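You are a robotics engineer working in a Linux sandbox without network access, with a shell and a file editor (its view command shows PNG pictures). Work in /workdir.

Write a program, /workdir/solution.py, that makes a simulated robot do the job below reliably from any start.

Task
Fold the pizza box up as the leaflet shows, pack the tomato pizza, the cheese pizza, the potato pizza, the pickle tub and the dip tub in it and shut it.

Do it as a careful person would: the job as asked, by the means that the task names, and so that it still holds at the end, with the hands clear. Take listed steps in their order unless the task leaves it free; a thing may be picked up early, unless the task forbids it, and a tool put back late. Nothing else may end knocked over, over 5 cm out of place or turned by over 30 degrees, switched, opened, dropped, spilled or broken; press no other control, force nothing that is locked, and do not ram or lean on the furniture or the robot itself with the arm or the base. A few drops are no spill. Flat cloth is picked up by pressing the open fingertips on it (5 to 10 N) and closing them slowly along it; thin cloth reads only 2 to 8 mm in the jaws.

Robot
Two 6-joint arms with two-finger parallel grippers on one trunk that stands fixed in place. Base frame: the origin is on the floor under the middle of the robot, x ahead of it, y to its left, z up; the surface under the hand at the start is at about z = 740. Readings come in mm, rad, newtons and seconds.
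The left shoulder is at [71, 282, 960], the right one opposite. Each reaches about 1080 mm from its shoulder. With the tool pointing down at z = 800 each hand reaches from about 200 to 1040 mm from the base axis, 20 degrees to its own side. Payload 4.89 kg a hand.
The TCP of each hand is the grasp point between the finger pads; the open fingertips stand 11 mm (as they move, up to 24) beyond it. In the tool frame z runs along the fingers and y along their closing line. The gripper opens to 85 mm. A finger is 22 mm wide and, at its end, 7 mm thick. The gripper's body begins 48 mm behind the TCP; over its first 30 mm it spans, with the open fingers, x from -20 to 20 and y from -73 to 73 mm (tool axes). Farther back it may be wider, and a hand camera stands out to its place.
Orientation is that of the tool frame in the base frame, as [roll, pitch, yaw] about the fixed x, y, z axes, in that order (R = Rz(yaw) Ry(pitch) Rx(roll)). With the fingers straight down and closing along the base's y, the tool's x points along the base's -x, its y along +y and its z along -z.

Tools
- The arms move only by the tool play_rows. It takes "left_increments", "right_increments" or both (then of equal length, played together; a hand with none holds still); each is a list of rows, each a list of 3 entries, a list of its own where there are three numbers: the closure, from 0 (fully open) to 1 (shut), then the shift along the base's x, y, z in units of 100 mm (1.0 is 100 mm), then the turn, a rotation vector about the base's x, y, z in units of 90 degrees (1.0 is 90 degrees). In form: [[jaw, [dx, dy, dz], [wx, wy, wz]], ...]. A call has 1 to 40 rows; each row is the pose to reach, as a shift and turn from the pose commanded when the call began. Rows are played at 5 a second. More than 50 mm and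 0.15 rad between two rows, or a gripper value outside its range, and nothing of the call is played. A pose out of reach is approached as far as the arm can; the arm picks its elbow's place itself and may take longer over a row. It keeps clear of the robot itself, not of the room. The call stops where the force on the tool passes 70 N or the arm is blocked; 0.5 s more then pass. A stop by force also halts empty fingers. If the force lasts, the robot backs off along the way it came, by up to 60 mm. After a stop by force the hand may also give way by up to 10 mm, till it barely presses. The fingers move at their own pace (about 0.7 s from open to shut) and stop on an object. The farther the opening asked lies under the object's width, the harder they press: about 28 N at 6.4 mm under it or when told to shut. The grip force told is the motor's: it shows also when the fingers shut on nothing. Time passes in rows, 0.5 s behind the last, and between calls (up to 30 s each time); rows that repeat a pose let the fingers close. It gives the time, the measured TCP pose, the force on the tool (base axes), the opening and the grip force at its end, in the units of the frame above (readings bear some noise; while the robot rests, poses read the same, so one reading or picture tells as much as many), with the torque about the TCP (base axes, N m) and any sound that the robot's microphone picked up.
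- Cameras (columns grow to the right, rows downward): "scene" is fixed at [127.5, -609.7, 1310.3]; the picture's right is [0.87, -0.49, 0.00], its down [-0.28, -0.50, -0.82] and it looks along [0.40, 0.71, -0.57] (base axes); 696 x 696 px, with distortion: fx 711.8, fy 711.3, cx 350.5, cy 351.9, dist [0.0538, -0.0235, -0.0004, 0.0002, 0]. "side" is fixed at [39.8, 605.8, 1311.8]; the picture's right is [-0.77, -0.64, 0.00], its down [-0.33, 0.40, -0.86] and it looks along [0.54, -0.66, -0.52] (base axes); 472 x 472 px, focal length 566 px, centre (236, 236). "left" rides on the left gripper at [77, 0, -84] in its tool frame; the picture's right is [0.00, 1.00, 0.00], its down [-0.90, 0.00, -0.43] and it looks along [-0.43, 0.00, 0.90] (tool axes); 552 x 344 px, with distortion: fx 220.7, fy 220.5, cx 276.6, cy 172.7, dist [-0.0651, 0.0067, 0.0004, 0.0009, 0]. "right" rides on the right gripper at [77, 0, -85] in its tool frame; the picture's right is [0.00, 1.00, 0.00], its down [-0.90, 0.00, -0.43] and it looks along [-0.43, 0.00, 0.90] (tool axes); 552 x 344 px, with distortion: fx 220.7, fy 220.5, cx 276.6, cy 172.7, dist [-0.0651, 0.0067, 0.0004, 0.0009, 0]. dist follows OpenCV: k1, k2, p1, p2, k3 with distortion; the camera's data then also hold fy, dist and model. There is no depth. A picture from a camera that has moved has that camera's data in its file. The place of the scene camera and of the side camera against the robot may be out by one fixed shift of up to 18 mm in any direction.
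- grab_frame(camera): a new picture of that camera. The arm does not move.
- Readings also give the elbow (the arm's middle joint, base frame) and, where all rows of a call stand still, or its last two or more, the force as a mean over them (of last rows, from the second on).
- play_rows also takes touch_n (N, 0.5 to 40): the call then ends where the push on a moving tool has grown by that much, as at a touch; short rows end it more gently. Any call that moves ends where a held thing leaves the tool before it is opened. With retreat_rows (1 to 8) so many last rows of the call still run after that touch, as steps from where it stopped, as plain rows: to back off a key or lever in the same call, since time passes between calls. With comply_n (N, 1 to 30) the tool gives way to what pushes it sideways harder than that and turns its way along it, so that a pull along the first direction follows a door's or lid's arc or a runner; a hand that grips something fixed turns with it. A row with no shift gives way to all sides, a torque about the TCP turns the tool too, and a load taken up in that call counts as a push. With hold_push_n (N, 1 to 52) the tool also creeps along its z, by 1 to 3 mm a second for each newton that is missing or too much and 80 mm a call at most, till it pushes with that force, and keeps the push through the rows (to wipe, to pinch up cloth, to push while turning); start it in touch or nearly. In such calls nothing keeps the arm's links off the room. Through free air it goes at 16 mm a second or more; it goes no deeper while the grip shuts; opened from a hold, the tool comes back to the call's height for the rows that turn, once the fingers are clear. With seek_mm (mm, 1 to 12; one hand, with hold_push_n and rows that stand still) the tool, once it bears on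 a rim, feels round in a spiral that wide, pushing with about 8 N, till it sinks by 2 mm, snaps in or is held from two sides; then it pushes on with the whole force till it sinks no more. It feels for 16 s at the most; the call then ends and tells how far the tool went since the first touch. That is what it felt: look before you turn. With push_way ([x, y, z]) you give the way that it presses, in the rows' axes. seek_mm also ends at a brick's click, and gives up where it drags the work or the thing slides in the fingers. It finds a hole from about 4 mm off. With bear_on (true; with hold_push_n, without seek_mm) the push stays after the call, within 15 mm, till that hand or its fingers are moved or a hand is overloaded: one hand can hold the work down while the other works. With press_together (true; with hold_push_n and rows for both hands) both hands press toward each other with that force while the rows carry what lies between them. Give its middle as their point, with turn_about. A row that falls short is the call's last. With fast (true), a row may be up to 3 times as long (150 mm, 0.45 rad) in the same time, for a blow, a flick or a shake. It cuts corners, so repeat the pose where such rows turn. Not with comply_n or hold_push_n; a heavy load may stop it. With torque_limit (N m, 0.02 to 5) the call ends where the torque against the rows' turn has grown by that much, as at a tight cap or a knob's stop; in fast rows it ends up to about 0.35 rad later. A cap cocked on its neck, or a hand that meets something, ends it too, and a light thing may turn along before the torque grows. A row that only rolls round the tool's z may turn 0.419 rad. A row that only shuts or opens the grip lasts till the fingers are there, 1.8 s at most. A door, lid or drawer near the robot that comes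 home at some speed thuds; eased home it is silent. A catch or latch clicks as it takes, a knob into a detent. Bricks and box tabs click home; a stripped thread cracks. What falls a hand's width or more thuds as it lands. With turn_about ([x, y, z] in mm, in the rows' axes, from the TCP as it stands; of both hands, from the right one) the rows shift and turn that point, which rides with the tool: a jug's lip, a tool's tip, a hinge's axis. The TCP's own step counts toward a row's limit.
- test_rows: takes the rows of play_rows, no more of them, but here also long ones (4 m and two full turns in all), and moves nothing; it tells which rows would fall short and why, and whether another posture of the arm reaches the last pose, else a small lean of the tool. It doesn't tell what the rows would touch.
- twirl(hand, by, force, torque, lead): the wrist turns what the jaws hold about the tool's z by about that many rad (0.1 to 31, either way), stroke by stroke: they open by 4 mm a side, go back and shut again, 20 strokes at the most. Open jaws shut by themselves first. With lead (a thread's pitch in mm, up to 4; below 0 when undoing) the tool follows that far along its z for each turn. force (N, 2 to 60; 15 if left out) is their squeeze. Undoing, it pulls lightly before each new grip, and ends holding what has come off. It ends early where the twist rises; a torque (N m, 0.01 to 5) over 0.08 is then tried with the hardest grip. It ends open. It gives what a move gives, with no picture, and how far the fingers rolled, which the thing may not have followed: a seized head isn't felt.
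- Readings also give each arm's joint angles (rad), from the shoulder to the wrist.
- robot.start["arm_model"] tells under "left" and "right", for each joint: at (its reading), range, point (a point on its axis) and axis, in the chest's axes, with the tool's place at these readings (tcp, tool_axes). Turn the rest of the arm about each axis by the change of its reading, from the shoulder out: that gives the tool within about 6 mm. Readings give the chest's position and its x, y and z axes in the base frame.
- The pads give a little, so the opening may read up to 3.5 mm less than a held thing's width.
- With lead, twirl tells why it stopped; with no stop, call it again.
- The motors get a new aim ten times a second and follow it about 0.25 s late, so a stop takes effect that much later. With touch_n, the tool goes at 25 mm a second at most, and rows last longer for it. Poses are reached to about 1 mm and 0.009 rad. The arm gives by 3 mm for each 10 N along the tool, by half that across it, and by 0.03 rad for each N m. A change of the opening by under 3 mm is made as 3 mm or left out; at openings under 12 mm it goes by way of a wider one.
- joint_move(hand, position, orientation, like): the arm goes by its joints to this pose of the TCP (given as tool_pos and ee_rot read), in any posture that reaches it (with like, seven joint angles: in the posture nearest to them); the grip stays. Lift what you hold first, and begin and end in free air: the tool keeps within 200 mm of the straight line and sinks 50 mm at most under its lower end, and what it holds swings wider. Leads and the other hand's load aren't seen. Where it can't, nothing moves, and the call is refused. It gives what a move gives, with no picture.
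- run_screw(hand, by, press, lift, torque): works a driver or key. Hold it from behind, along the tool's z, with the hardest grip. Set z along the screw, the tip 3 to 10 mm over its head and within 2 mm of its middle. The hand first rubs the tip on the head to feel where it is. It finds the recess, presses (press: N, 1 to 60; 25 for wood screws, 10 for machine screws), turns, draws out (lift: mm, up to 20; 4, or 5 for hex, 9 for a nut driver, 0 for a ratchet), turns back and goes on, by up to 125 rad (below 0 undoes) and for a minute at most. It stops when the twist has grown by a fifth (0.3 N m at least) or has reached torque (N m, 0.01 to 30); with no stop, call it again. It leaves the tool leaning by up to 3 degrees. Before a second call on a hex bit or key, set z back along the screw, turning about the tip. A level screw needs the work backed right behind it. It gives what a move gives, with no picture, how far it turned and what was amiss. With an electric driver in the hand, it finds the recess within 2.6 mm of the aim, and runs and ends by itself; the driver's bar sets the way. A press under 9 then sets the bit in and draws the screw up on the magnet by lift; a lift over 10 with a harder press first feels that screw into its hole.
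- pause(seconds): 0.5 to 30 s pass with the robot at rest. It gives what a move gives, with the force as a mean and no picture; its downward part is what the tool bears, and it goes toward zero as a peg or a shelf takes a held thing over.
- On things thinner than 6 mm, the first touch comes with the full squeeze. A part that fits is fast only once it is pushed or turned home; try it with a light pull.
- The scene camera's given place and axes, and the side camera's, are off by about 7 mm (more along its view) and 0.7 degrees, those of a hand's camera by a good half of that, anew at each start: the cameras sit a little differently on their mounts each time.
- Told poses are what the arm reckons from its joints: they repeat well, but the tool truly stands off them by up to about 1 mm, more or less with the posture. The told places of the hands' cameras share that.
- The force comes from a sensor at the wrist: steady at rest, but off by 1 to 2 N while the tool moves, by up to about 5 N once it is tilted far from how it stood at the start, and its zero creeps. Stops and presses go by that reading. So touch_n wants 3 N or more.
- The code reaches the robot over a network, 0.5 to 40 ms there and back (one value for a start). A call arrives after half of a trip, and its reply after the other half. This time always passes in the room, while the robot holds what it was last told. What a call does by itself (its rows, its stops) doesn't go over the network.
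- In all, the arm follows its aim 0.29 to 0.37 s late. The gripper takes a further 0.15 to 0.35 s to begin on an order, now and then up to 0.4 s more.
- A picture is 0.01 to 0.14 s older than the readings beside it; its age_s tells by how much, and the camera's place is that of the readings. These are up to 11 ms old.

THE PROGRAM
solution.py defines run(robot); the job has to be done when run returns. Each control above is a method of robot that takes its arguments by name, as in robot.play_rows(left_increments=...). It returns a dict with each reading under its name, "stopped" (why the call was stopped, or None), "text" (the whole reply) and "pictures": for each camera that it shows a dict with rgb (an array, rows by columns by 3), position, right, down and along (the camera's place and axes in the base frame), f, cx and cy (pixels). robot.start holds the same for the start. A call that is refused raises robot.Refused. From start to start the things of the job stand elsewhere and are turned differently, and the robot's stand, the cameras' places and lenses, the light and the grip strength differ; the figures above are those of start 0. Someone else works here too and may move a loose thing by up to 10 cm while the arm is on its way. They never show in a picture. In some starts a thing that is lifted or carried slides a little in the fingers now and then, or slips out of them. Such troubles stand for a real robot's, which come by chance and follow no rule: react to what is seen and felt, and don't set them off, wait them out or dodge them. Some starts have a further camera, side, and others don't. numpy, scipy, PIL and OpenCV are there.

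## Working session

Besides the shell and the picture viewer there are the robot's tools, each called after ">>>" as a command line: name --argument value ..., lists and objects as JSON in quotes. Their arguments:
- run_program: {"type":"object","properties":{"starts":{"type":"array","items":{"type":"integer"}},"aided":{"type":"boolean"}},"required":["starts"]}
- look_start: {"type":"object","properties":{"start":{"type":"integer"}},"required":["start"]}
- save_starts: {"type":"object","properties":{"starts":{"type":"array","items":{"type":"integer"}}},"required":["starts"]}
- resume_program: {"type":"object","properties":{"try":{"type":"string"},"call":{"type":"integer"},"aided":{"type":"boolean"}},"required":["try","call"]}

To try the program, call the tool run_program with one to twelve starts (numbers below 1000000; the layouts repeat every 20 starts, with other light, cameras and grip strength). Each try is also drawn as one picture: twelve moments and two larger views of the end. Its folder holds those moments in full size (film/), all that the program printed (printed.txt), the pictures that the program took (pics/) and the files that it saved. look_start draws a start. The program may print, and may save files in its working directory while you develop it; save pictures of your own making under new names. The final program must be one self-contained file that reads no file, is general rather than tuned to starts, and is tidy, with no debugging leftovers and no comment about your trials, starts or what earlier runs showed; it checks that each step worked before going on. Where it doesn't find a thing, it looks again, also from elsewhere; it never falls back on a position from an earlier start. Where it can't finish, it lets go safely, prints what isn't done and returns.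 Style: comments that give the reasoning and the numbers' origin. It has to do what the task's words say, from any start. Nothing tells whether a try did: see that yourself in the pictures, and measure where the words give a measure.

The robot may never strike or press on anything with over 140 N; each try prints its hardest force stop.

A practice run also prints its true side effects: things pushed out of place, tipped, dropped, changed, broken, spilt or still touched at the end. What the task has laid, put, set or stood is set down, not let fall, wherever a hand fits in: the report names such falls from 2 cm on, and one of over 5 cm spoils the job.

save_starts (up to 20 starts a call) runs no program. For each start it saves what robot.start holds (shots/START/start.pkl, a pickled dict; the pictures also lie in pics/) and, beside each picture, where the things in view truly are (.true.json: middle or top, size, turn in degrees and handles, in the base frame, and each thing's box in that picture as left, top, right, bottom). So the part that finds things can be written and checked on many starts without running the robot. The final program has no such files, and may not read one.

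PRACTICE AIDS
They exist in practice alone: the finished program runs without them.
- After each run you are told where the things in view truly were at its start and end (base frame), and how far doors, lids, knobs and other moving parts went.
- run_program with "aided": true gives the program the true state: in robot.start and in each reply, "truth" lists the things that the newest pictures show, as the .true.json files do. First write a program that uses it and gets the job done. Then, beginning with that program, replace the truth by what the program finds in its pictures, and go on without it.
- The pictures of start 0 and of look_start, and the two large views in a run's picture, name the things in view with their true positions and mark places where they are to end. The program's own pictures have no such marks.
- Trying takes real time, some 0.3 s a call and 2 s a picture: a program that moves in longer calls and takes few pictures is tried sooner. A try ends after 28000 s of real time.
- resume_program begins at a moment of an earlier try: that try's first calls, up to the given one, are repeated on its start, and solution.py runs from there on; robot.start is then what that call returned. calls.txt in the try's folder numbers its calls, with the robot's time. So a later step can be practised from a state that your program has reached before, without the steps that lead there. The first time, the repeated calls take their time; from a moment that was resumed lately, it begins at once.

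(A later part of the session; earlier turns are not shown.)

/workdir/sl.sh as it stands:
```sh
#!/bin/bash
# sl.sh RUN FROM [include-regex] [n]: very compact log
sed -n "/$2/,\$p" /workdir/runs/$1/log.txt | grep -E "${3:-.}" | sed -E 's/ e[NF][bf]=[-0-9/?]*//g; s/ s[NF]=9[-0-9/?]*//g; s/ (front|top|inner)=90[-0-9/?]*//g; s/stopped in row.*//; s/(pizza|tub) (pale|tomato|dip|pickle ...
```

>>> run_program --starts '[92,93,94,95,96,97,98,99,100,101,102,103]' --aided true

```text
start 92: the program ran to its end; ended at 606 s after 331 calls; force stops 0; side effects: none; picture: runs/074_start92/film.png
truly, at the start (base frame, mm): pizza box middle [580.0, 45.0, 741.0], turned 167.0 degrees; tomato pizza middle [831.0, 68.0, 750.0], turned -3.0 degrees; pizza box inside top [580.0, 43.0, 743.0], turned 167.0 degrees; cheese pizza middle [799.0, -13.0, 750.0], turned 168.0 degrees; potato pizza middle [813.0, -101.0, 750.0], turned -160.0 degrees; pickle tub middle [802.0, 156.0, 750.0], turned 168.0 degrees; dip tub middle [726.0, -241.0, 750.0], turned -124.0 degrees; pizza box inner wall middle [620.0, 212.0, 741.0], turned to 0.0 degrees (shut 90.0, open 0.0); small croquette middle [570.0, -415.0, 759.0], turned -90.0 degrees; pizza box wall top middle [614.0, 185.0, 741.0], turned to -0.0 degrees (shut 90.0, open 0.0); pizza box left front ear middle [716.0, 133.0, 741.0], turned to -0.0 degrees (shut 90.0, open 0.0); pizza box front wall middle [607.0, 158.0, 741.0], turned to -0.0 degrees (shut 90.0, open 0.0); chicken bite middle [492.0, -410.0, 758.0], turned -90.0 degrees; pizza box left lid wing middle [625.0, -203.0, 741.0], turned to 0.0 degrees (shut 90.0, open 0.0); pizza box lid flap middle [503.0, -280.0, 741.0], turned to 0.0 degrees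 (shut 90.0, open 0.0); glazed rib middle [570.0, -514.0, 758.0], turned -90.0 degrees
truly, at the end (base frame, mm): pizza box middle [581.0, 50.0, 741.0], turned 167.0 degrees; tomato pizza middle [537.0, 59.0, 753.0], turned -16.0 degrees; pizza box inside top [580.0, 49.0, 743.0], turned 167.0 degrees; cheese pizza middle [572.0, 7.0, 753.0], turned 66.0 degrees; potato pizza middle [622.0, 41.0, 753.0], turned -172.0 degrees; pickle tub middle [561.0, 111.0, 753.0], turned 66.0 degrees; dip tub middle [627.0, 98.0, 753.0], turned 134.0 degrees; pizza box wall top middle [600.0, 137.0, 791.0], turned to 87.2 degrees (shut 90.0, open 0.0); pizza box front wall middle [601.0, 140.0, 766.0], turned to 89.4 degrees (shut 90.0, open 0.0); pizza box back wall middle [560.0, -40.0, 766.0], turned to 87.5 degrees (shut 90.0, open 0.0); pizza box lid flap middle [598.0, 128.0, 769.0], turned to 86.6 degrees (shut 90.0, open 0.0); pizza box inner wall middle [599.0, 133.0, 767.0], turned to 92.0 degrees (shut 90.0, open 0.0); pizza box left front ear middle [656.0, 124.0, 766.0], turned to 89.6 degrees (shut 90.0, open 0.0); pizza box left back ear middle [619.0, -49.0, 766.0], turned to 89.4 degrees (shut 90.0, open 0.0); pizza box lid middle [579.0, 43.0, 790.0], turned to 93.0 degrees (shut 90.0, open 0.0); pizza box left lid wing middle [659.0, 28.0, 771.0], turned to 92.5 degrees (shut 90.0, open 0.0)
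truly, parts that move: pizza box inner wall turns from 90 (shut) to 0 (open) degrees: 0 at the start, 0 to 108.5 on the way, 92 at the end; pizza box wall top turns from 90 (shut) to 0 (open) degrees: -0 at the start, -0 to 97.5 on the way, 87.2 at the end; pizza box left front ear turns from 90 (shut) to 0 (open) degrees: -0 at the start, -68.7 to 92.2 on the way, 89.6 at the end; pizza box front wall turns from 90 (shut) to 0 (open) degrees: -0 at the start, -0.1 to 90.5 on the way, 89.4 at the end; pizza box left lid wing turns from 90 (shut) to 0 (open) degrees: 0 at the start, 0 to 172 on the way, 92.5 at the end; pizza box lid flap turns from 90 (shut) to 0 (open) degrees: 0 at the start, -6.2 to 102.1 on the way, 86.6 at the end; pizza box right lid wing turns from 90 (shut) to 0 (open) degrees: 0 at the start, 0 to 172 on the way, 93.7 at the end; pizza box right front ear turns from 90 (shut) to 0 (open) degrees: -0 at the start, -71.1 to 90.2 on the way, 89.6 at the end
ALL DONE 331 calls

start 93: the program ran to its end; ended at 624 s after 331 calls; force stops 0; side effects: none; picture: runs/074_start93/film.png
truly, at the start (base frame, mm): pizza box middle [459.0, -48.0, 741.0], turned 159.0 degrees; tomato pizza middle [697.0, 52.0, 750.0], turned -72.0 degrees; pizza box inside top [459.0, -50.0, 743.0], turned 159.0 degrees; cheese pizza middle [726.0, -79.0, 750.0], turned 173.0 degrees; potato pizza middle [694.0, -168.0, 750.0], turned 0.0 degrees; pickle tub middle [696.0, 156.0, 750.0], turned 97.0 degrees; dip tub middle [603.0, -250.0, 750.0], turned 53.0 degrees; pizza box left back ear middle [522.0, -196.0, 741.0], turned to 0.0 degrees (shut 90.0, open 0.0); pizza box left lid wing middle [473.0, -300.0, 741.0], turned to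 0.0 degrees (shut 90.0, open 0.0); pizza box left side middle [563.0, -88.0, 741.0], turned to 0.0 degrees (shut 90.0, open 0.0); pizza box back wall middle [418.0, -157.0, 741.0], turned to -0.0 degrees (shut 90.0, open 0.0); small croquette middle [470.0, -465.0, 759.0], turned -90.0 degrees; pizza box lid middle [379.0, -261.0, 741.0], turned to 0.0 degrees (shut 90.0, open 0.0); leaflet middle [879.0, -45.0, 873.0], turned -91.0 degrees; pizza box left front ear middle [605.0, 22.0, 741.0], turned to -0.0 degrees (shut 90.0, open 0.0); pizza box inner wall middle [520.0, 112.0, 741.0], turned to 0.0 degrees (shut 90.0, open 0.0)
truly, at the end (base frame, mm): pizza box middle [460.0, -45.0, 741.0], turned 173.0 degrees; tomato pizza middle [416.0, -42.0, 753.0], turned -80.0 degrees; pizza box inside top [460.0, -47.0, 743.0], turned 173.0 degrees; cheese pizza middle [454.0, -93.0, 753.0], turned 72.0 degrees; potato pizza middle [502.0, -53.0, 753.0], turned -5.0 degrees; pickle tub middle [433.0, 11.0, 753.0], turned 0.0 degrees; dip tub middle [501.0, 3.0, 753.0], turned -44.0 degrees; pizza box wall top middle [471.0, 42.0, 791.0], turned to 87.9 degrees (shut 90.0, open 0.0); pizza box front wall middle [472.0, 46.0, 766.0], turned to 89.4 degrees (shut 90.0, open 0.0); pizza box back wall middle [449.0, -137.0, 766.0], turned to 87.5 degrees (shut 90.0, open 0.0); pizza box inner wall middle [471.0, 39.0, 767.0], turned to 91.2 degrees (shut 90.0, open 0.0); pizza box lid flap middle [470.0, 34.0, 768.0], turned to 86.5 degrees (shut 90.0, open 0.0); pizza box left front ear middle [528.0, 35.0, 766.0], turned to 89.6 degrees (shut 90.0, open 0.0); pizza box left back ear middle [508.0, -141.0, 766.0], turned to 89.4 degrees (shut 90.0, open 0.0); pizza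 box right back ear middle [391.0, -126.0, 766.0], turned to 89.4 degrees (shut 90.0, open 0.0); pizza box lid middle [460.0, -52.0, 789.0], turned to 93.2 degrees (shut 90.0, open 0.0)
truly, parts that move: pizza box left back ear turns from 90 (shut) to 0 (open) degrees: 0 at the start, -70.1 to 90 on the way, 89.4 at the end; pizza box left lid wing turns from 90 (shut) to 0 (open) degrees: 0 at the start, 0 to 172 on the way, 93.8 at the end; pizza box left side turns from 90 (shut) to 0 (open) degrees: 0 at the start, 0 to 158.2 on the way, 89.9 at the end; pizza box back wall turns from 90 (shut) to 0 (open) degrees: -0 at the start, -0 to 90.5 on the way, 87.5 at the end; pizza box lid turns from 90 (shut) to 0 (open) degrees: 0 at the start, -0.3 to 93.2 on the way, 93.2 at the end; pizza box left front ear turns from 90 (shut) to 0 (open) degrees: -0 at the start, -70.1 to 90.8 on the way, 89.6 at the end; pizza box inner wall turns from 90 (shut) to 0 (open) degrees: 0 at the start, 0 to 108.1 on the way, 91.2 at the end; pizza box right front ear turns from 90 (shut) to 0 (open) degrees: -0 at the start, -71.5 to 90.9 on the way, 89.6 at the end
ALL DONE 331 calls

start 94: the program ran to its end; ended at 636 s after 342 calls; force stops 0; side effects: none; picture: runs/074_start94/film.png
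truly, at the start (base frame, mm): pizza box middle [473.0, 56.0, 741.0], turned 167.0 degrees; tomato pizza middle [705.0, 110.0, 750.0], turned -7.0 degrees; pizza box inside top [472.0, 55.0, 743.0], turned 167.0 degrees; cheese pizza middle [724.0, -20.0, 750.0], turned -101.0 degrees; potato pizza middle [654.0, -103.0, 750.0], turned -174.0 degrees; pickle tub middle [649.0, 231.0, 750.0], turned 179.0 degrees; dip tub middle [622.0, -209.0, 750.0], turned 22.0 degrees; pizza box inner wall middle [510.0, 224.0, 741.0], turned to 0.0 degrees (shut 90.0, open 0.0); pizza box left front ear middle [607.0, 147.0, 741.0], turned to -0.0 degrees (shut 90.0, open 0.0); pizza box left lid wing middle [521.0, -191.0, 741.0], turned to 0.0 degrees (shut 90.0, open 0.0); pizza box wall top middle [504.0, 197.0, 741.0], turned to -0.0 degrees (shut 90.0, open 0.0); cheese potato price card middle [782.0, 468.0, 781.0], turned -90.0 degrees; pizza box front wall middle [498.0, 170.0, 741.0], turned to -0.0 degrees (shut 90.0, open 0.0); potato rack middle [602.0, 525.0, 765.0], turned -90.0 degrees; pizza box left back ear middle [556.0, -81.0, 741.0], turned to 0.0 degrees (shut 90.0, open 0.0); small croquette middle [470.0, -415.0, 759.0], turned -90.0 degrees
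truly, at the end (base frame, mm): pizza box middle [470.0, 57.0, 741.0], turned 170.0 degrees; tomato pizza middle [427.0, 61.0, 753.0], turned -17.0 degrees; pizza box inside top [470.0, 55.0, 743.0], turned 170.0 degrees; cheese pizza middle [462.0, 9.0, 753.0], turned 159.0 degrees; potato pizza middle [513.0, 46.0, 753.0], turned 177.0 degrees; pickle tub middle [448.0, 114.0, 753.0], turned 82.0 degrees; dip tub middle [513.0, 100.0, 753.0], turned -75.0 degrees; pizza box wall top middle [486.0, 144.0, 791.0], turned to 87.4 degrees (shut 90.0, open 0.0); pizza box front wall middle [486.0, 148.0, 766.0], turned to 89.4 degrees (shut 90.0, open 0.0); pizza box back wall middle [454.0, -34.0, 766.0], turned to 87.4 degrees (shut 90.0, open 0.0); pizza box lid flap middle [484.0, 136.0, 770.0], turned to 86.9 degrees (shut 90.0, open 0.0); pizza box inner wall middle [485.0, 141.0, 767.0], turned to 91.8 degrees (shut 90.0, open 0.0); pizza box left front ear middle [542.0, 134.0, 766.0], turned to 89.6 degrees (shut 90.0, open 0.0); pizza box right front ear middle [429.0, 154.0, 766.0], turned to 89.6 degrees (shut 90.0, open 0.0); pizza box left back ear middle [513.0, -40.0, 766.0], turned to 89.4 degrees (shut 90.0, open 0.0); pizza box right back ear middle [397.0, -20.0, 766.0], turned to 89.4 degrees (shut 90.0, open 0.0)
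truly, parts that move: pizza box inner wall turns from 90 (shut) to 0 (open) degrees: 0 at the start, 0 to 108.2 on the way, 91.8 at the end; pizza box left front ear turns from 90 (shut) to 0 (open) degrees: -0 at the start, -69.8 to 90.4 on the way, 89.6 at the end; pizza box left lid wing turns from 90 (shut) to 0 (open) degrees: 0 at the start, 0 to 172 on the way, 93.7 at the end; pizza box wall top turns from 90 (shut) to 0 (open) degrees: -0 at the start, -0 to 97.6 on the way, 87.4 at the end; pizza box front wall turns from 90 (shut) to 0 (open) degrees: -0 at the start, -0 to 90.5 on the way, 89.4 at the end; pizza box left back ear turns from 90 (shut) to 0 (open) degrees: 0 at the start, -69.8 to 90 on the way, 89.4 at the end; pizza box lid turns from 90 (shut) to 0 (open) degrees: 0 at the start, -0.9 to 92.7 on the way, 92.7 at the end; pizza box right front ear turns from 90 (shut) to 0 (open) degrees: -0 at the start, -71.6 to 90.2 on the way, 89.6 at the end
ALL DONE 342 calls

start 95: the program ran to its end; ended at 627 s after 334 calls; force stops 0; side effects: none; picture: runs/074_start95/film.png
truly, at the start (base frame, mm): pizza box middle [532.0, 122.0, 741.0], turned 159.0 degrees; tomato pizza middle [729.0, 100.0, 750.0], turned -115.0 degrees; pizza box inside top [531.0, 120.0, 743.0], turned 159.0 degrees; cheese pizza middle [713.0, -89.0, 750.0], turned -64.0 degrees; potato pizza middle [754.0, -239.0, 750.0], turned 116.0 degrees; pickle tub middle [754.0, 218.0, 750.0], turned -99.0 degrees; dip tub middle [791.0, -134.0, 750.0], turned 176.0 degrees; pizza box left lid wing middle [543.0, -129.0, 741.0], turned to 0.0 degrees (shut 90.0, open 0.0); pizza box inner wall middle [594.0, 282.0, 741.0], turned to 0.0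 degrees (shut 90.0, open 0.0); pizza box wall top middle [584.0, 256.0, 741.0], turned to -0.0 degrees (shut 90.0, open 0.0); pizza box left back ear middle [594.0, -26.0, 741.0], turned to 0.0 degrees (shut 90.0, open 0.0); pizza box front wall middle [574.0, 230.0, 741.0], turned to -0.0 degrees (shut 90.0, open 0.0); pizza box left front ear middle [678.0, 192.0, 741.0], turned to -0.0 degrees (shut 90.0, open 0.0); pizza box right front ear middle [471.0, 272.0, 741.0], turned to 0.0 degrees (shut 90.0, open 0.0); pizza box lid middle [450.0, -90.0, 741.0], turned to 0.0 degrees (shut 90.0, open 0.0); pizza box lid flap middle [411.0, -189.0, 741.0], turned to 0.0 degrees (shut 90.0, open 0.0)
truly, at the end (base frame, mm): pizza box middle [529.0, 123.0, 741.0], turned 163.0 degrees; tomato pizza middle [487.0, 132.0, 753.0], turned -132.0 degrees; pizza box inside top [529.0, 121.0, 743.0], turned 163.0 degrees; cheese pizza middle [515.0, 76.0, 753.0], turned -171.0 degrees; potato pizza middle [569.0, 107.0, 753.0], turned 100.0 degrees; pickle tub middle [512.0, 180.0, 753.0], turned 154.0 degrees; dip tub middle [578.0, 163.0, 753.0], turned 69.0 degrees; pizza box wall top middle [555.0, 207.0, 791.0], turned to 87.2 degrees (shut 90.0, open 0.0); pizza box front wall middle [556.0, 211.0, 766.0], turned to 89.4 degrees (shut 90.0, open 0.0); pizza box back wall middle [502.0, 34.0, 766.0], turned to 87.5 degrees (shut 90.0, open 0.0); pizza box inner wall middle [554.0, 204.0, 767.0], turned to 91.9 degrees (shut 90.0, open 0.0); pizza box lid flap middle [553.0, 199.0, 768.0], turned to 86.3 degrees (shut 90.0, open 0.0); pizza box left front ear middle [610.0, 191.0, 766.0], turned to 89.6 degrees (shut 90.0, open 0.0); pizza box right front ear middle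 [500.0, 224.0, 766.0], turned to 89.6 degrees (shut 90.0, open 0.0); pizza box left back ear middle [560.0, 21.0, 766.0], turned to 89.4 degrees (shut 90.0, open 0.0); pizza box right back ear middle [447.0, 55.0, 766.0], turned to 89.4 degrees (shut 90.0, open 0.0)
truly, parts that move: pizza box left lid wing turns from 90 (shut) to 0 (open) degrees: 0 at the start, 0 to 172 on the way, 92.9 at the end; pizza box inner wall turns from 90 (shut) to 0 (open) degrees: 0 at the start, 0 to 106.8 on the way, 91.9 at the end; pizza box wall top turns from 90 (shut) to 0 (open) degrees: -0 at the start, -0 to 97.6 on the way, 87.2 at the end; pizza box left back ear turns from 90 (shut) to 0 (open) degrees: 0 at the start, -68.5 to 90 on the way, 89.4 at the end; pizza box front wall turns from 90 (shut) to 0 (open) degrees: -0 at the start, -0.1 to 90.5 on the way, 89.4 at the end; pizza box left front ear turns from 90 (shut) to 0 (open) degrees: -0 at the start, -68.5 to 90.9 on the way, 89.6 at the end; pizza box right front ear turns from 90 (shut) to 0 (open) degrees: 0 at the start, -73 to 90.1 on the way, 89.6 at the end; pizza box lid turns from 90 (shut) to 0 (open) degrees: 0 at the start, -1.4 to 93.4 on the way, 93.4 at the end
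ALL DONE 334 calls

start 96: the program ran to its end; ended at 621 s after 327 calls; force stops 0; side effects: none; picture: runs/074_start96/film.png
truly, at the start (base frame, mm): pizza box middle [473.0, 3.0, 741.0], turned 175.0 degrees; tomato pizza middle [749.0, 116.0, 750.0], turned 171.0 degrees; pizza box inside top [473.0, 1.0, 743.0], turned 175.0 degrees; cheese pizza middle [781.0, -16.0, 750.0], turned 79.0 degrees; potato pizza middle [751.0, -122.0, 750.0], turned 164.0 degrees; pickle tub middle [793.0, 212.0, 750.0], turned 169.0 degrees; dip tub middle [774.0, -252.0, 750.0], turned 19.0 degrees; pizza box left lid wing middle [555.0, -235.0, 741.0], turned to 0.0 degrees (shut 90.0, open 0.0); pizza box left back ear middle [574.0, -121.0, 741.0], turned to 0.0 degrees (shut 90.0, open 0.0); pizza box left front ear middle [593.0, 111.0, 741.0], turned to -0.0 degrees (shut 90.0, open 0.0); pizza box inner wall middle [486.0, 174.0, 741.0], turned to 0.0 degrees (shut 90.0, open 0.0); small croquette middle [520.0, -415.0, 759.0], turned -90.0 degrees; pizza box wall top middle [484.0, 147.0, 741.0], turned to -0.0 degrees (shut 90.0, open 0.0); pizza box lid middle [454.0, -223.0, 741.0], turned to 0.0 degrees (shut 90.0, open 0.0); pizza box front wall middle [482.0, 119.0, 741.0], turned to -0.0 degrees (shut 90.0, open 0.0); pizza box lid flap middle [446.0, -329.0, 741.0], turned to 0.0 degrees (shut 90.0, open 0.0)
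truly, at the end (base frame, mm): pizza box middle [471.0, 4.0, 741.0], turned 175.0 degrees; tomato pizza middle [428.0, 4.0, 753.0], turned 165.0 degrees; pizza box inside top [471.0, 2.0, 743.0], turned 175.0 degrees; cheese pizza middle [467.0, -44.0, 753.0], turned -7.0 degrees; potato pizza middle [514.0, -2.0, 753.0], turned 159.0 degrees; pickle tub middle [443.0, 57.0, 753.0], turned 73.0 degrees; dip tub middle [510.0, 53.0, 753.0], turned -76.0 degrees; pizza box wall top middle [480.0, 92.0, 791.0], turned to 86.7 degrees (shut 90.0, open 0.0); pizza box front wall middle [480.0, 95.0, 766.0], turned to 89.4 degrees (shut 90.0, open 0.0); pizza box inner wall middle [480.0, 88.0, 767.0], turned to 92.4 degrees (shut 90.0, open 0.0); pizza box back wall middle [463.0, -88.0, 766.0], turned to 87.5 degrees (shut 90.0, open 0.0); pizza box lid flap middle [479.0, 84.0, 769.0], turned to 86.6 degrees (shut 90.0, open 0.0); pizza box left front ear middle [537.0, 87.0, 766.0], turned to 89.6 degrees (shut 90.0, open 0.0); pizza box right front ear middle [423.0, 98.0, 766.0], turned to 89.6 degrees (shut 90.0, open 0.0); pizza box right back ear middle [404.0, -78.0, 766.0], turned to 89.4 degrees (shut 90.0, open 0.0); pizza box left back ear middle [522.0, -90.0, 766.0], turned to 89.4 degrees (shut 90.0, open 0.0)
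truly, parts that move: pizza box left lid wing turns from 90 (shut) to 0 (open) degrees: 0 at the start, 0 to 172 on the way, 95.7 at the end; pizza box left back ear turns from 90 (shut) to 0 (open) degrees: 0 at the start, -68.5 to 90 on the way, 89.4 at the end; pizza box left front ear turns from 90 (shut) to 0 (open) degrees: -0 at the start, -68.5 to 92.1 on the way, 89.6 at the end; pizza box inner wall turns from 90 (shut) to 0 (open) degrees: 0 at the start, 0 to 108.7 on the way, 92.4 at the end; pizza box wall top turns from 90 (shut) to 0 (open) degrees: -0 at the start, -0 to 97.4 on the way, 86.7 at the end; pizza box lid turns from 90 (shut) to 0 (open) degrees: 0 at the start, -0.3 to 93.1 on the way, 93.1 at the end; pizza box front wall turns from 90 (shut) to 0 (open) degrees: -0 at the start, -0.1 to 90.6 on the way, 89.4 at the end; pizza box lid flap turns from 90 (shut) to 0 (open) degrees: 0 at the start, -1.3 to 105.3 on the way, 86.6 at the end
ALL DONE 327 calls

start 97: the program ran to its end; ended at 626 s after 329 calls; force stops 0; side effects: none; picture: runs/074_start97/film.png
truly, at the start (base frame, mm): pizza box middle [539.0, -31.0, 741.0], turned 151.0 degrees; tomato pizza middle [762.0, 76.0, 750.0], turned -131.0 degrees; pizza box inside top [538.0, -33.0, 743.0], turned 151.0 degrees; cheese pizza middle [772.0, -31.0, 750.0], turned -175.0 degrees; potato pizza middle [756.0, -135.0, 750.0], turned 139.0 degrees; pickle tub middle [700.0, 183.0, 750.0], turned 69.0 degrees; dip tub middle [662.0, -303.0, 750.0], turned -118.0 degrees; pizza box right front ear middle [498.0, 125.0, 741.0], turned to -0.0 degrees (shut 90.0, open 0.0); pizza box inner wall middle [622.0, 119.0, 741.0], turned to 0.0 degrees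 (shut 90.0, open 0.0); pizza box wall top middle [608.0, 95.0, 741.0], turned to -0.0 degrees (shut 90.0, open 0.0); pizza box front wall middle [595.0, 71.0, 741.0], turned to -0.0 degrees (shut 90.0, open 0.0); small croquette middle [520.0, -465.0, 759.0], turned -90.0 degrees; sauce tub middle [632.0, -570.0, 755.0], turned -90.0 degrees; pizza box right side middle [441.0, 23.0, 741.0], turned to 0.0 degrees (shut 90.0, open 0.0); pizza box left lid wing middle [515.0, -282.0, 741.0], turned to 0.0 degrees (shut 90.0, open 0.0); round tub lid middle [719.0, -570.0, 745.0], turned -90.0 degrees
truly, at the end (base frame, mm): pizza box middle [537.0, -28.0, 741.0], turned 161.0 degrees; tomato pizza middle [496.0, -18.0, 753.0], turned -149.0 degrees; pizza box inside top [536.0, -30.0, 743.0], turned 161.0 degrees; cheese pizza middle [521.0, -76.0, 753.0], turned 77.0 degrees; potato pizza middle [576.0, -46.0, 753.0], turned 120.0 degrees; pickle tub middle [522.0, 30.0, 753.0], turned -40.0 degrees; dip tub middle [585.0, 9.0, 753.0], turned 134.0 degrees; pizza box wall top middle [566.0, 55.0, 791.0], turned to 87.6 degrees (shut 90.0, open 0.0); pizza box front wall middle [567.0, 59.0, 766.0], turned to 89.4 degrees (shut 90.0, open 0.0); pizza box back wall middle [507.0, -116.0, 766.0], turned to 87.4 degrees (shut 90.0, open 0.0); pizza box lid flap middle [563.0, 48.0, 770.0], turned to 86.9 degrees (shut 90.0, open 0.0); pizza box inner wall middle [564.0, 52.0, 767.0], turned to 91.6 degrees (shut 90.0, open 0.0); pizza box left front ear middle [620.0, 37.0, 766.0], turned to 89.6 degrees (shut 90.0, open 0.0); pizza box right front ear middle [511.0, 74.0, 766.0], turned to 89.6 degrees (shut 90.0, open 0.0); pizza box left back ear middle [564.0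, -131.0, 766.0], turned to 89.4 degrees (shut 90.0, open 0.0); pizza box right back ear middle [453.0, -93.0, 766.0], turned to 89.4 degrees (shut 90.0, open 0.0)
truly, parts that move: pizza box right front ear turns from 90 (shut) to 0 (open) degrees: -0 at the start, -72.1 to 90.3 on the way, 89.6 at the end; pizza box inner wall turns from 90 (shut) to 0 (open) degrees: 0 at the start, 0 to 108.6 on the way, 91.6 at the end; pizza box wall top turns from 90 (shut) to 0 (open) degrees: -0 at the start, -0 to 97.8 on the way, 87.6 at the end; pizza box front wall turns from 90 (shut) to 0 (open) degrees: -0 at the start, -0.1 to 90.5 on the way, 89.4 at the end; pizza box right side turns from 90 (shut) to 0 (open) degrees: 0 at the start, 0 to 158.8 on the way, 89.9 at the end; pizza box left lid wing turns from 90 (shut) to 0 (open) degrees: 0 at the start, 0 to 172 on the way, 94.5 at the end; pizza box lid turns from 90 (shut) to 0 (open) degrees: 0 at the start, -1 to 92.8 on the way, 92.8 at the end; pizza box back wall turns from 90 (shut) to 0 (open) degrees: -0 at the start, -0.1 to 90.5 on the way, 87.4 at the end
ALL DONE 329 calls

start 98: the program ran to its end; ended at 637 s after 344 calls; force stops 0; side effects: none; picture: runs/074_start98/film.png
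truly, at the start (base frame, mm): pizza box middle [425.0, 13.0, 741.0], turned -172.0 degrees; tomato pizza middle [654.0, 37.0, 750.0], turned 163.0 degrees; pizza box inside top [425.0, 11.0, 743.0], turned -172.0 degrees; cheese pizza middle [772.0, 215.0, 750.0], turned -157.0 degrees; potato pizza middle [660.0, -104.0, 750.0], turned 22.0 degrees; pickle tub middle [670.0, 165.0, 750.0], turned -70.0 degrees; dip tub middle [665.0, -192.0, 750.0], turned -120.0 degrees; pizza box left lid wing middle [557.0, -201.0, 741.0], turned to 0.0 degrees (shut 90.0, open 0.0); pizza box left back ear middle [551.0, -86.0, 741.0], turned to 0.0 degrees (shut 90.0, open 0.0); pizza box lid middle [456.0, -212.0, 741.0], turned to 0.0 degrees (shut 90.0, open 0.0); pizza box back wall middle [441.0, -102.0, 741.0], turned to -0.0 degrees (shut 90.0, open 0.0); pizza box left front ear middle [518.0, 145.0, 741.0], turned to -0.0 degrees (shut 90.0, open 0.0); pizza box lid flap middle [471.0, -318.0, 741.0], turned to 0.0 degrees (shut 90.0, open 0.0); pizza box right lid wing middle [356.0, -229.0, 741.0], turned to 0.0 degrees (shut 90.0, open 0.0); pizza box left side middle [535.0, 28.0, 741.0], turned to 0.0 degrees (shut 90.0, open 0.0); pizza box right back ear middle [331.0, -117.0, 741.0], turned to 0.0 degrees (shut 90.0, open 0.0)
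truly, at the end (base frame, mm): pizza box middle [423.0, 12.0, 741.0], turned -174.0 degrees; tomato pizza middle [381.0, 4.0, 753.0], turned 168.0 degrees; pizza box inside top [423.0, 10.0, 743.0], turned -174.0 degrees; cheese pizza middle [428.0, -36.0, 753.0], turned 118.0 degrees; potato pizza middle [468.0, 13.0, 753.0], turned 28.0 degrees; pickle tub middle [386.0, 60.0, 753.0], turned -154.0 degrees; dip tub middle [453.0, 65.0, 753.0], turned 156.0 degrees; pizza box wall top middle [414.0, 100.0, 791.0], turned to 87.3 degrees (shut 90.0, open 0.0); pizza box front wall middle [414.0, 103.0, 766.0], turned to 89.4 degrees (shut 90.0, open 0.0); pizza box lid flap middle [415.0, 91.0, 770.0], turned to 86.9 degrees (shut 90.0, open 0.0); pizza box back wall middle [432.0, -81.0, 766.0], turned to 87.4 degrees (shut 90.0, open 0.0); pizza box inner wall middle [414.0, 96.0, 767.0], turned to 91.8 degrees (shut 90.0, open 0.0); pizza box left front ear middle [471.0, 105.0, 766.0], turned to 89.6 degrees (shut 90.0, open 0.0); pizza box left back ear middle [491.0, -70.0, 766.0], turned to 89.4 degrees (shut 90.0, open 0.0); pizza box right back ear middle [373.0, -82.0, 766.0], turned to 89.4 degrees (shut 90.0, open 0.0); pizza box lid middle [424.0, 4.0, 790.0], turned to 92.7 degrees (shut 90.0, open 0.0)
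truly, parts that move: pizza box left lid wing turns from 90 (shut) to 0 (open) degrees: 0 at the start, 0 to 172 on the way, 94.5 at the end; pizza box left back ear turns from 90 (shut) to 0 (open) degrees: 0 at the start, -68.9 to 90 on the way, 89.4 at the end; pizza box lid turns from 90 (shut) to 0 (open) degrees: 0 at the start, -0.2 to 92.7 on the way, 92.7 at the end; pizza box back wall turns from 90 (shut) to 0 (open) degrees: -0 at the start, -0 to 90.5 on the way, 87.4 at the end; pizza box left front ear turns from 90 (shut) to 0 (open) degrees: -0 at the start, -68.9 to 90.8 on the way, 89.6 at the end; pizza box lid flap turns from 90 (shut) to 0 (open) degrees: 0 at the start, -1.6 to 103.5 on the way, 86.9 at the end; pizza box right lid wing turns from 90 (shut) to 0 (open) degrees: 0 at the start, 0 to 172 on the way, 94.5 at the end; pizza box left side turns from 90 (shut) to 0 (open) degrees: 0 at the start, 0 to 157.9 on the way, 89.8 at the end
ALL DONE 344 calls

start 99: the program ran to its end; ended at 646 s after 355 calls; force stops 0; side effects: none; picture: runs/074_start99/film.png
truly, at the start (base frame, mm): pizza box middle [526.0, 68.0, 741.0], turned -172.0 degrees; tomato pizza middle [735.0, 172.0, 750.0], turned 91.0 degrees; pizza box inside top [526.0, 66.0, 743.0], turned -172.0 degrees; cheese pizza middle [799.0, 72.0, 750.0], turned -28.0 degrees; potato pizza middle [797.0, -24.0, 750.0], turned -160.0 degrees; pickle tub middle [748.0, 293.0, 750.0], turned 5.0 degrees; dip tub middle [741.0, -189.0, 750.0], turned -171.0 degrees; pizza box lid middle [558.0, -157.0, 741.0], turned to 0.0 degrees (shut 90.0, open 0.0); pizza box right lid wing middle [458.0, -174.0, 741.0], turned to 0.0 degrees (shut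 90.0, open 0.0); pizza box back wall middle [542.0, -47.0, 741.0], turned to -0.0 degrees (shut 90.0, open 0.0); pizza box left lid wing middle [659.0, -146.0, 741.0], turned to 0.0 degrees (shut 90.0, open 0.0); pizza box lid flap middle [573.0, -262.0, 741.0], turned to 0.0 degrees (shut 90.0, open 0.0); pizza box right back ear middle [433.0, -62.0, 741.0], turned to 0.0 degrees (shut 90.0, open 0.0); pizza box inner wall middle [502.0, 238.0, 741.0], turned to 0.0 degrees (shut 90.0, open 0.0); pizza box left back ear middle [652.0, -31.0, 741.0], turned to 0.0 degrees (shut 90.0, open 0.0); pizza box wall top middle [506.0, 211.0, 741.0], turned to -0.0 degrees (shut 90.0, open 0.0)
truly, at the end (base frame, mm): pizza box middle [526.0, 67.0, 741.0], turned -173.0 degrees; tomato pizza middle [482.0, 58.0, 753.0], turned 98.0 degrees; pizza box inside top [526.0, 65.0, 743.0], turned -173.0 degrees; cheese pizza middle [531.0, 18.0, 753.0], turned -111.0 degrees; potato pizza middle [568.0, 69.0, 753.0], turned 176.0 degrees; dip tub middle [553.0, 121.0, 753.0], turned 76.0 degrees; pizza box wall top middle [515.0, 155.0, 791.0], turned to 86.2 degrees (shut 90.0, open 0.0); pizza box front wall middle [514.0, 158.0, 766.0], turned to 89.4 degrees (shut 90.0, open 0.0); pizza box inner wall middle [515.0, 151.0, 767.0], turned to 92.9 degrees (shut 90.0, open 0.0); pizza box back wall middle [537.0, -25.0, 766.0], turned to 87.5 degrees (shut 90.0, open 0.0); pizza box lid flap middle [516.0, 147.0, 768.0], turned to 86.4 degrees (shut 90.0, open 0.0); pizza box right front ear middle [458.0, 148.0, 766.0], turned to 89.6 degrees (shut 90.0, open 0.0); pizza box left front ear middle [572.0, 162.0, 766.0], turned to 89.6 degrees (shut 90.0, open 0.0); pizza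 box right back ear middle [478.0, -28.0, 766.0], turned to 89.4 degrees (shut 90.0, open 0.0); pizza box left back ear middle [595.0, -13.0, 766.0], turned to 89.4 degrees (shut 90.0, open 0.0); pizza box lid middle [527.0, 60.0, 789.0], turned to 93.3 degrees (shut 90.0, open 0.0)
truly, parts that move: pizza box lid turns from 90 (shut) to 0 (open) degrees: 0 at the start, -0.2 to 93.3 on the way, 93.3 at the end; pizza box right lid wing turns from 90 (shut) to 0 (open) degrees: 0 at the start, -0.1 to 172 on the way, 94.8 at the end; pizza box back wall turns from 90 (shut) to 0 (open) degrees: -0 at the start, -0 to 90.5 on the way, 87.5 at the end; pizza box left lid wing turns from 90 (shut) to 0 (open) degrees: 0 at the start, 0 to 172 on the way, 94.1 at the end; pizza box lid flap turns from 90 (shut) to 0 (open) degrees: 0 at the start, -1.3 to 100.8 on the way, 86.4 at the end; pizza box right back ear turns from 90 (shut) to 0 (open) degrees: 0 at the start, -70.7 to 90 on the way, 89.4 at the end; pizza box inner wall turns from 90 (shut) to 0 (open) degrees: 0 at the start, 0 to 108.7 on the way, 92.9 at the end; pizza box left back ear turns from 90 (shut) to 0 (open) degrees: 0 at the start, -69.9 to 90 on the way, 89.4 at the end
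While trying to pack the potato pizza: the potato pizza slipped out.
ALL DONE 355 calls

start 100: the program ran to its end; ended at 613 s after 332 calls; force stops 0; side effects: none; picture: runs/074_start100/film.png
truly, at the start (base frame, mm): pizza box middle [463.0, 76.0, 741.0], turned 148.0 degrees; tomato pizza middle [693.0, 111.0, 750.0], turned 94.0 degrees; pizza box inside top [462.0, 75.0, 743.0], turned 148.0 degrees; cheese pizza middle [654.0, 22.0, 750.0], turned 177.0 degrees; potato pizza middle [672.0, -62.0, 750.0], turned 176.0 degrees; pickle tub middle [717.0, 243.0, 750.0], turned 5.0 degrees; dip tub middle [600.0, -226.0, 750.0], turned 106.0 degrees; pizza box left back ear middle [497.0, -80.0, 741.0], turned to 0.0 degrees (shut 90.0, open 0.0); pizza box left lid wing middle [428.0, -173.0, 741.0], turned to 0.0 degrees (shut 90.0, open 0.0); pizza box inner wall middle [553.0, 222.0, 741.0], turned to 0.0 degrees (shut 90.0, open 0.0); pizza box wall top middle [538.0, 199.0, 741.0], turned to -0.0 degrees (shut 90.0, open 0.0); pizza box left side middle [557.0, 18.0, 741.0], turned to 0.0 degrees (shut 90.0, open 0.0); pizza box front wall middle [524.0, 175.0, 741.0], turned to -0.0 degrees (shut 90.0, open 0.0); pizza box back wall middle [402.0, -23.0, 741.0], turned to -0.0 degrees (shut 90.0, open 0.0); pizza box lid middle [344.0, -117.0, 741.0], turned to -0.0 degrees (shut 90.0, open 0.0); pizza box left front ear middle [619.0, 118.0, 741.0], turned to -0.0 degrees (shut 90.0, open 0.0)
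truly, at the end (base frame, mm): pizza box middle [461.0, 78.0, 741.0], turned 172.0 degrees; tomato pizza middle [417.0, 82.0, 753.0], turned 86.0 degrees; pizza box inside top [461.0, 76.0, 743.0], turned 172.0 degrees; cheese pizza middle [455.0, 32.0, 753.0], turned 65.0 degrees; potato pizza middle [506.0, 69.0, 753.0], turned 169.0 degrees; dip tub middle [502.0, 121.0, 753.0], turned 8.0 degrees; pizza box wall top middle [473.0, 166.0, 791.0], turned to 86.9 degrees (shut 90.0, open 0.0); pizza box front wall middle [473.0, 169.0, 766.0], turned to 89.4 degrees (shut 90.0, open 0.0); pizza box back wall middle [449.0, -14.0, 766.0], turned to 87.5 degrees (shut 90.0, open 0.0); pizza box lid flap middle [472.0, 157.0, 769.0], turned to 86.7 degrees (shut 90.0, open 0.0); pizza box inner wall middle [472.0, 162.0, 767.0], turned to 92.3 degrees (shut 90.0, open 0.0); pizza box left front ear middle [530.0, 158.0, 766.0], turned to 89.6 degrees (shut 90.0, open 0.0); pizza box right front ear middle [416.0, 173.0, 766.0], turned to 89.6 degrees (shut 90.0, open 0.0); pizza box left back ear middle [507.0, -18.0, 766.0], turned to 89.4 degrees (shut 90.0, open 0.0); pizza box right back ear middle [391.0, -2.0, 766.0], turned to 89.4 degrees (shut 90.0, open 0.0); pizza box lid middle [460.0, 71.0, 790.0], turned to 93.0 degrees (shut 90.0, open 0.0)
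truly, parts that move: pizza box left back ear turns from 90 (shut) to 0 (open) degrees: 0 at the start, -69.3 to 90 on the way, 89.4 at the end; pizza box left lid wing turns from 90 (shut) to 0 (open) degrees: 0 at the start, 0 to 172 on the way, 95.2 at the end; pizza box inner wall turns from 90 (shut) to 0 (open) degrees: 0 at the start, 0 to 108.8 on the way, 92.3 at the end; pizza box wall top turns from 90 (shut) to 0 (open) degrees: -0 at the start, -0 to 97.5 on the way, 86.9 at the end; pizza box left side turns from 90 (shut) to 0 (open) degrees: 0 at the start, 0 to 158 on the way, 90.1 at the end; pizza box front wall turns from 90 (shut) to 0 (open) degrees: -0 at the start, -0.1 to 90.6 on the way, 89.4 at the end; pizza box back wall turns from 90 (shut) to 0 (open) degrees: -0 at the start, -0 to 90.5 on the way, 87.5 at the end; pizza box lid turns from 90 (shut) to 0 (open) degrees: -0 at the start, -0.2 to 93 on the way, 93 at the end
ALL DONE 332 calls

start 101: the program ran to its end; ended at 627 s after 333 calls; force stops 0; side effects: none; picture: runs/074_start101/film.png
truly, at the start (base frame, mm): pizza box middle [446.0, 108.0, 741.0], turned -175.0 degrees; tomato pizza middle [715.0, 140.0, 750.0], turned 161.0 degrees; pizza box inside top [446.0, 106.0, 743.0], turned -175.0 degrees; cheese pizza middle [709.0, 32.0, 750.0], turned 150.0 degrees; potato pizza middle [713.0, -93.0, 750.0], turned 161.0 degrees; pickle tub middle [677.0, 241.0, 750.0], turned 35.0 degrees; dip tub middle [715.0, -184.0, 750.0], turned -140.0 degrees; pizza box left front ear middle [547.0, 234.0, 741.0], turned to -0.0 degrees (shut 90.0, open 0.0); pizza box inner wall middle [433.0, 279.0, 741.0], turned to 0.0 degrees (shut 90.0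, open 0.0); pizza box wall top middle [435.0, 252.0, 741.0], turned to -0.0 degrees (shut 90.0, open 0.0); pizza box front wall middle [437.0, 224.0, 741.0], turned to -0.0 degrees (shut 90.0, open 0.0); pizza box left side middle [557.0, 117.0, 741.0], turned to 0.0 degrees (shut 90.0, open 0.0); pizza box lid flap middle [473.0, -225.0, 741.0], turned to 0.0 degrees (shut 90.0, open 0.0); pizza box left lid wing middle [565.0, -114.0, 741.0], turned to 0.0 degrees (shut 90.0, open 0.0); pizza box lid middle [464.0, -119.0, 741.0], turned to 0.0 degrees (shut 90.0, open 0.0); small croquette middle [470.0, -365.0, 759.0], turned -90.0 degrees
truly, at the end (base frame, mm): pizza box middle [445.0, 111.0, 741.0], turned -176.0 degrees; tomato pizza middle [402.0, 107.0, 753.0], turned 166.0 degrees; pizza box inside top [445.0, 109.0, 743.0], turned -176.0 degrees; cheese pizza middle [449.0, 65.0, 753.0], turned 64.0 degrees; potato pizza middle [487.0, 113.0, 753.0], turned 165.0 degrees; pickle tub middle [408.0, 162.0, 753.0], turned -51.0 degrees; dip tub middle [474.0, 167.0, 753.0], turned 135.0 degrees; pizza box wall top middle [438.0, 199.0, 791.0], turned to 87.1 degrees (shut 90.0, open 0.0); pizza box front wall middle [438.0, 203.0, 766.0], turned to 89.4 degrees (shut 90.0, open 0.0); pizza box back wall middle [452.0, 19.0, 766.0], turned to 87.4 degrees (shut 90.0, open 0.0); pizza box lid flap middle [439.0, 191.0, 770.0], turned to 86.8 degrees (shut 90.0, open 0.0); pizza box inner wall middle [438.0, 196.0, 767.0], turned to 92.1 degrees (shut 90.0, open 0.0); pizza box left front ear middle [495.0, 204.0, 766.0], turned to 89.6 degrees (shut 90.0, open 0.0); pizza box right front ear middle [381.0, 195.0, 766.0], turned to 89.6 degrees (shut 90.0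, open 0.0); pizza box right back ear middle [393.0, 18.0, 766.0], turned to 89.4 degrees (shut 90.0, open 0.0); pizza box left back ear middle [510.0, 27.0, 766.0], turned to 89.4 degrees (shut 90.0, open 0.0)
truly, parts that move: pizza box left front ear turns from 90 (shut) to 0 (open) degrees: -0 at the start, -70.6 to 90.4 on the way, 89.6 at the end; pizza box inner wall turns from 90 (shut) to 0 (open) degrees: 0 at the start, 0 to 108.6 on the way, 92.1 at the end; pizza box wall top turns from 90 (shut) to 0 (open) degrees: -0 at the start, -0 to 97.6 on the way, 87.1 at the end; pizza box front wall turns from 90 (shut) to 0 (open) degrees: -0 at the start, -0.1 to 90.5 on the way, 89.4 at the end; pizza box left side turns from 90 (shut) to 0 (open) degrees: 0 at the start, 0 to 158.4 on the way, 89.9 at the end; pizza box lid flap turns from 90 (shut) to 0 (open) degrees: 0 at the start, -1.3 to 99.4 on the way, 86.8 at the end; pizza box left lid wing turns from 90 (shut) to 0 (open) degrees: 0 at the start, 0 to 172 on the way, 94.1 at the end; pizza box lid turns from 90 (shut) to 0 (open) degrees: 0 at the start, 0 to 92.8 on the way, 92.8 at the end
ALL DONE 333 calls

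start 102: the program ran to its end; ended at 654 s after 337 calls; force stops 0; side effects: none; picture: runs/074_start102/film.png
truly, at the start (base frame, mm): pizza box middle [527.0, 181.0, 741.0], turned -173.0 degrees; tomato pizza middle [766.0, 62.0, 750.0], turned 146.0 degrees; pizza box inside top [527.0, 179.0, 743.0], turned -173.0 degrees; cheese pizza middle [736.0, 246.0, 750.0], turned -105.0 degrees; potato pizza middle [774.0, -49.0, 750.0], turned -147.0 degrees; pickle tub middle [722.0, 147.0, 750.0], turned 159.0 degrees; dip tub middle [645.0, -249.0, 750.0], turned -90.0 degrees; pizza box lid flap middle [569.0, -150.0, 741.0], turned to 0.0 degrees (shut 90.0, open 0.0); pizza box lid middle [556.0, -45.0, 741.0], turned to 0.0 degrees (shut 90.0, open 0.0); pizza box right lid wing middle [456.0, -61.0, 741.0], turned to 0.0 degrees (shut 90.0, open 0.0); pizza box left lid wing middle [656.0, -35.0, 741.0], turned to 0.0 degrees (shut 90.0, open 0.0); pizza box left front ear middle [623.0, 311.0, 741.0], turned to -0.0 degrees (shut 90.0, open 0.0); pizza box inner wall middle [506.0, 351.0, 741.0], turned to 0.0 degrees (shut 90.0, open 0.0); pizza box wall top middle [509.0, 324.0, 741.0], turned to -0.0 degrees (shut 90.0, open 0.0); pizza box front wall middle [513.0, 296.0, 741.0], turned to -0.0 degrees (shut 90.0, open 0.0); potato rack middle [652.0, 575.0, 765.0], turned -90.0 degrees
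truly, at the end (base frame, mm): pizza box middle [525.0, 184.0, 741.0], turned -173.0 degrees; tomato pizza middle [483.0, 176.0, 753.0], turned 153.0 degrees; pizza box inside top [525.0, 182.0, 743.0], turned -173.0 degrees; cheese pizza middle [530.0, 137.0, 753.0], turned 173.0 degrees; potato pizza middle [567.0, 188.0, 753.0], turned -139.0 degrees; pickle tub middle [485.0, 230.0, 753.0], turned 77.0 degrees; dip tub middle [551.0, 240.0, 753.0], turned -176.0 degrees; pizza box wall top middle [514.0, 272.0, 791.0], turned to 87.3 degrees (shut 90.0, open 0.0); pizza box front wall middle [513.0, 275.0, 766.0], turned to 89.4 degrees (shut 90.0, open 0.0); pizza box back wall middle [536.0, 92.0, 766.0], turned to 87.5 degrees (shut 90.0, open 0.0); pizza box lid flap middle [515.0, 263.0, 769.0], turned to 86.8 degrees (shut 90.0, open 0.0); pizza box inner wall middle [514.0, 268.0, 767.0], turned to 91.8 degrees (shut 90.0, open 0.0); pizza box right front ear middle [457.0, 264.0, 766.0], turned to 89.6 degrees (shut 90.0, open 0.0); pizza box left front ear middle [571.0, 278.0, 766.0], turned to 89.6 degrees (shut 90.0, open 0.0); pizza box right back ear middle [477.0, 89.0, 766.0], turned to 89.4 degrees (shut 90.0, open 0.0); pizza box left back ear middle [594.0, 103.0, 766.0], turned to 89.4 degrees (shut 90.0, open 0.0)
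truly, parts that move: pizza box lid flap turns from 90 (shut) to 0 (open) degrees: 0 at the start, -1.3 to 99.2 on the way, 86.8 at the end; pizza box lid turns from 90 (shut) to 0 (open) degrees: 0 at the start, -1.4 to 92.9 on the way, 92.9 at the end; pizza box right lid wing turns from 90 (shut) to 0 (open) degrees: 0 at the start, 0 to 172 on the way, 93.8 at the end; pizza box left lid wing turns from 90 (shut) to 0 (open) degrees: 0 at the start, 0 to 172 on the way, 92.6 at the end; pizza box left front ear turns from 90 (shut) to 0 (open) degrees: -0 at the start, -68.5 to 91.6 on the way, 89.6 at the end; pizza box inner wall turns from 90 (shut) to 0 (open) degrees: 0 at the start, 0 to 107.7 on the way, 91.8 at the end; pizza box wall top turns from 90 (shut) to 0 (open) degrees: -0 at the start, -0 to 97.7 on the way, 87.3 at the end; pizza box front wall turns from 90 (shut) to 0 (open) degrees: -0 at the start, -0.1 to 90.5 on the way, 89.4 at the end
ALL DONE 337 calls

start 103: the program ran to its end; ended at 627 s after 330 calls; force stops 0; side effects: none; picture: runs/074_start103/film.png
truly, at the start (base frame, mm): pizza box middle [550.0, -67.0, 741.0], turned 174.0 degrees; tomato pizza middle [810.0, 115.0, 750.0], turned 43.0 degrees; pizza box inside top [550.0, -69.0, 743.0], turned 174.0 degrees; cheese pizza middle [818.0, -146.0, 750.0], turned 156.0 degrees; potato pizza middle [691.0, -403.0, 750.0], turned -111.0 degrees; pickle tub middle [789.0, -29.0, 750.0], turned -7.0 degrees; dip tub middle [799.0, -315.0, 750.0], turned 50.0 degrees; pizza box lid flap middle [516.0, -399.0, 741.0], turned to 0.0 degrees (shut 90.0, open 0.0); pizza box lid middle [527.0, -293.0, 741.0], turned to 0.0 degrees (shut 90.0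, open 0.0); pizza box right lid wing middle [426.0, -286.0, 741.0], turned to 0.0 degrees (shut 90.0, open 0.0); pizza box left lid wing middle [627.0, -307.0, 741.0], turned to 0.0 degrees (shut 90.0, open 0.0); chicken bite middle [492.0, -510.0, 758.0], turned -90.0 degrees; pizza box inner wall middle [568.0, 104.0, 741.0], turned to 0.0 degrees (shut 90.0, open 0.0); pizza box wall top middle [565.0, 76.0, 741.0], turned to -0.0 degrees (shut 90.0, open 0.0); small croquette middle [570.0, -515.0, 759.0], turned -90.0 degrees; pizza box front wall middle [562.0, 49.0, 741.0], turned to -0.0 degrees (shut 90.0, open 0.0)
truly, at the end (base frame, mm): pizza box middle [549.0, -66.0, 741.0], turned 174.0 degrees; pizza box inside top [549.0, -68.0, 743.0], turned 174.0 degrees; cheese pizza middle [544.0, -116.0, 753.0], turned 58.0 degrees; potato pizza middle [592.0, -75.0, 753.0], turned -117.0 degrees; pickle tub middle [521.0, -14.0, 753.0], turned -102.0 degrees; dip tub middle [588.0, -20.0, 753.0], turned -46.0 degrees; pizza box wall top middle [558.0, 22.0, 791.0], turned to 86.8 degrees (shut 90.0, open 0.0); pizza box front wall middle [558.0, 25.0, 766.0], turned to 89.4 degrees (shut 90.0, open 0.0); pizza box inner wall middle [558.0, 18.0, 767.0], turned to 92.4 degrees (shut 90.0, open 0.0); pizza box back wall middle [540.0, -159.0, 766.0], turned to 87.5 degrees (shut 90.0, open 0.0); pizza box lid flap middle [557.0, 14.0, 768.0], turned to 86.3 degrees (shut 90.0, open 0.0); pizza box right front ear middle [501.0, 27.0, 766.0], turned to 89.6 degrees (shut 90.0, open 0.0); pizza box left back ear middle [599.0, -160.0, 766.0], turned to 89.4 degrees (shut 90.0, open 0.0); pizza box right back ear middle [481.0, -148.0, 766.0], turned to 89.4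 degrees (shut 90.0, open 0.0); pizza box lid middle [548.0, -73.0, 789.0], turned to 93.4 degrees (shut 90.0, open 0.0); pizza box left lid wing middle [629.0, -79.0, 770.0], turned to 93.2 degrees (shut 90.0, open 0.0)
truly, parts that move: pizza box lid flap turns from 90 (shut) to 0 (open) degrees: 0 at the start, -1.3 to 101.7 on the way, 86.3 at the end; pizza box lid turns from 90 (shut) to 0 (open) degrees: 0 at the start, -0.3 to 93.4 on the way, 93.4 at the end; pizza box right lid wing turns from 90 (shut) to 0 (open) degrees: 0 at the start, -0.2 to 172 on the way, 94.1 at the end; pizza box left lid wing turns from 90 (shut) to 0 (open) degrees: 0 at the start, 0 to 172 on the way, 93.2 at the end; pizza box inner wall turns from 90 (shut) to 0 (open) degrees: 0 at the start, 0 to 108 on the way, 92.4 at the end; pizza box wall top turns from 90 (shut) to 0 (open) degrees: -0 at the start, -0 to 97.5 on the way, 86.8 at the end; pizza box front wall turns from 90 (shut) to 0 (open) degrees: -0 at the start, -0.1 to 90.5 on the way, 89.4 at the end; pizza box right back ear turns from 90 (shut) to 0 (open) degrees: 0 at the start, -73.6 to 90 on the way, 89.4 at the end
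ALL DONE 330 calls
```

```bash
cd /workdir; mkdir -p dev/keep/src_074; cp src/*.py dev/keep/src_074/; for s in 99 100 103; do for n in tomato cheese potato pickle dip; do grep "SPOT $n" runs/074_start$s/log.txt | tail -1 | sed -E 's/.*box (\[.*\]) (.*)/\1\2/' | tr -s ' ' | tr '\n' ' '; done; echo; done; ./sl.sh 074_start99 "STEP pack" "SPOT pot|move_load|pick" 70 | sed -n '21,36p'
```

```text
[42.9 2.9 13. ]{'tilt': 0} [ 0.1 46.8 13. ]{'tilt': 0} [-42.4 1.7 13. ]{'tilt': 0} [ 33.5 -51.4 13. ]{'tilt': 0} [-35. -50.7 13. ]{'tilt': 0} 
[44.3 3. 13. ]{'tilt': 0} [-0.2 46. 13. ]{'tilt': 0} [-45.6 3.4 13. ]{'tilt': 0} [ 33. -52.4 13. ]{'tilt': 0} [-34.3 -48.5 13. ]{'tilt': 0} 
[43.7 3.2 13. ]{'tilt': 0} [ 0.2 48.4 13. ]{'tilt': 0} [-43.7 3. 13. ]{'tilt': 0} [ 32.6 -50. 13. ]{'tilt': 0} [-33.6 -51.3 13. ]{'tilt': 0} 
256 484 pick r [-257 120 4] F[-0 0 1] w50.8/2 
258 488 pick r [-257 120 16] F[-0 0 -0] w50.8/2 
259 489 move_load r [-257 120 71] F[-0 0 -0] w50.8/2 
260 490 move_load r [-183 43 71] F[-0 0 0] w49.6/0 lost 
276 515 SPOT potato [770 0] true [771 2 750] box [-235 93 10] {'tilt': 0}
278 516 SPOT potato [771 0] true [771 2 750] box [-235 93 10] {'tilt': 0}
279 518 pick l [-235 94 36] F[-0 0 0] w72.4/0 
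280 520 pick l [-235 94 9] F[-0 0 0] w72.4/0 
281 521 pick l [-235 94 4] F[-0 0 2] w50.4/2 
283 524 pick l [-235 94 15] F[-1 0 -0] w50.4/2 
284 525 move_load l [-235 94 70] F[-0 0 -1] w50.4/1 
285 527 move_load l [-145 2 70] F[-0 0 -0] w50.4/2 
286 528 move_load l [-42 2 70] F[-0 0 -0] w50.4/2 
288 532 move_load l [-42 3 6] F[0 -0 1] w50.4/2 
291 534 SPOT potato [569 65] true [568 68 753] box [-42 1 13] {'tilt': 0}
294 539 SPOT pickle [748 290] true [748 293 750] box [-249 -198 10] {'tilt': 0}
```

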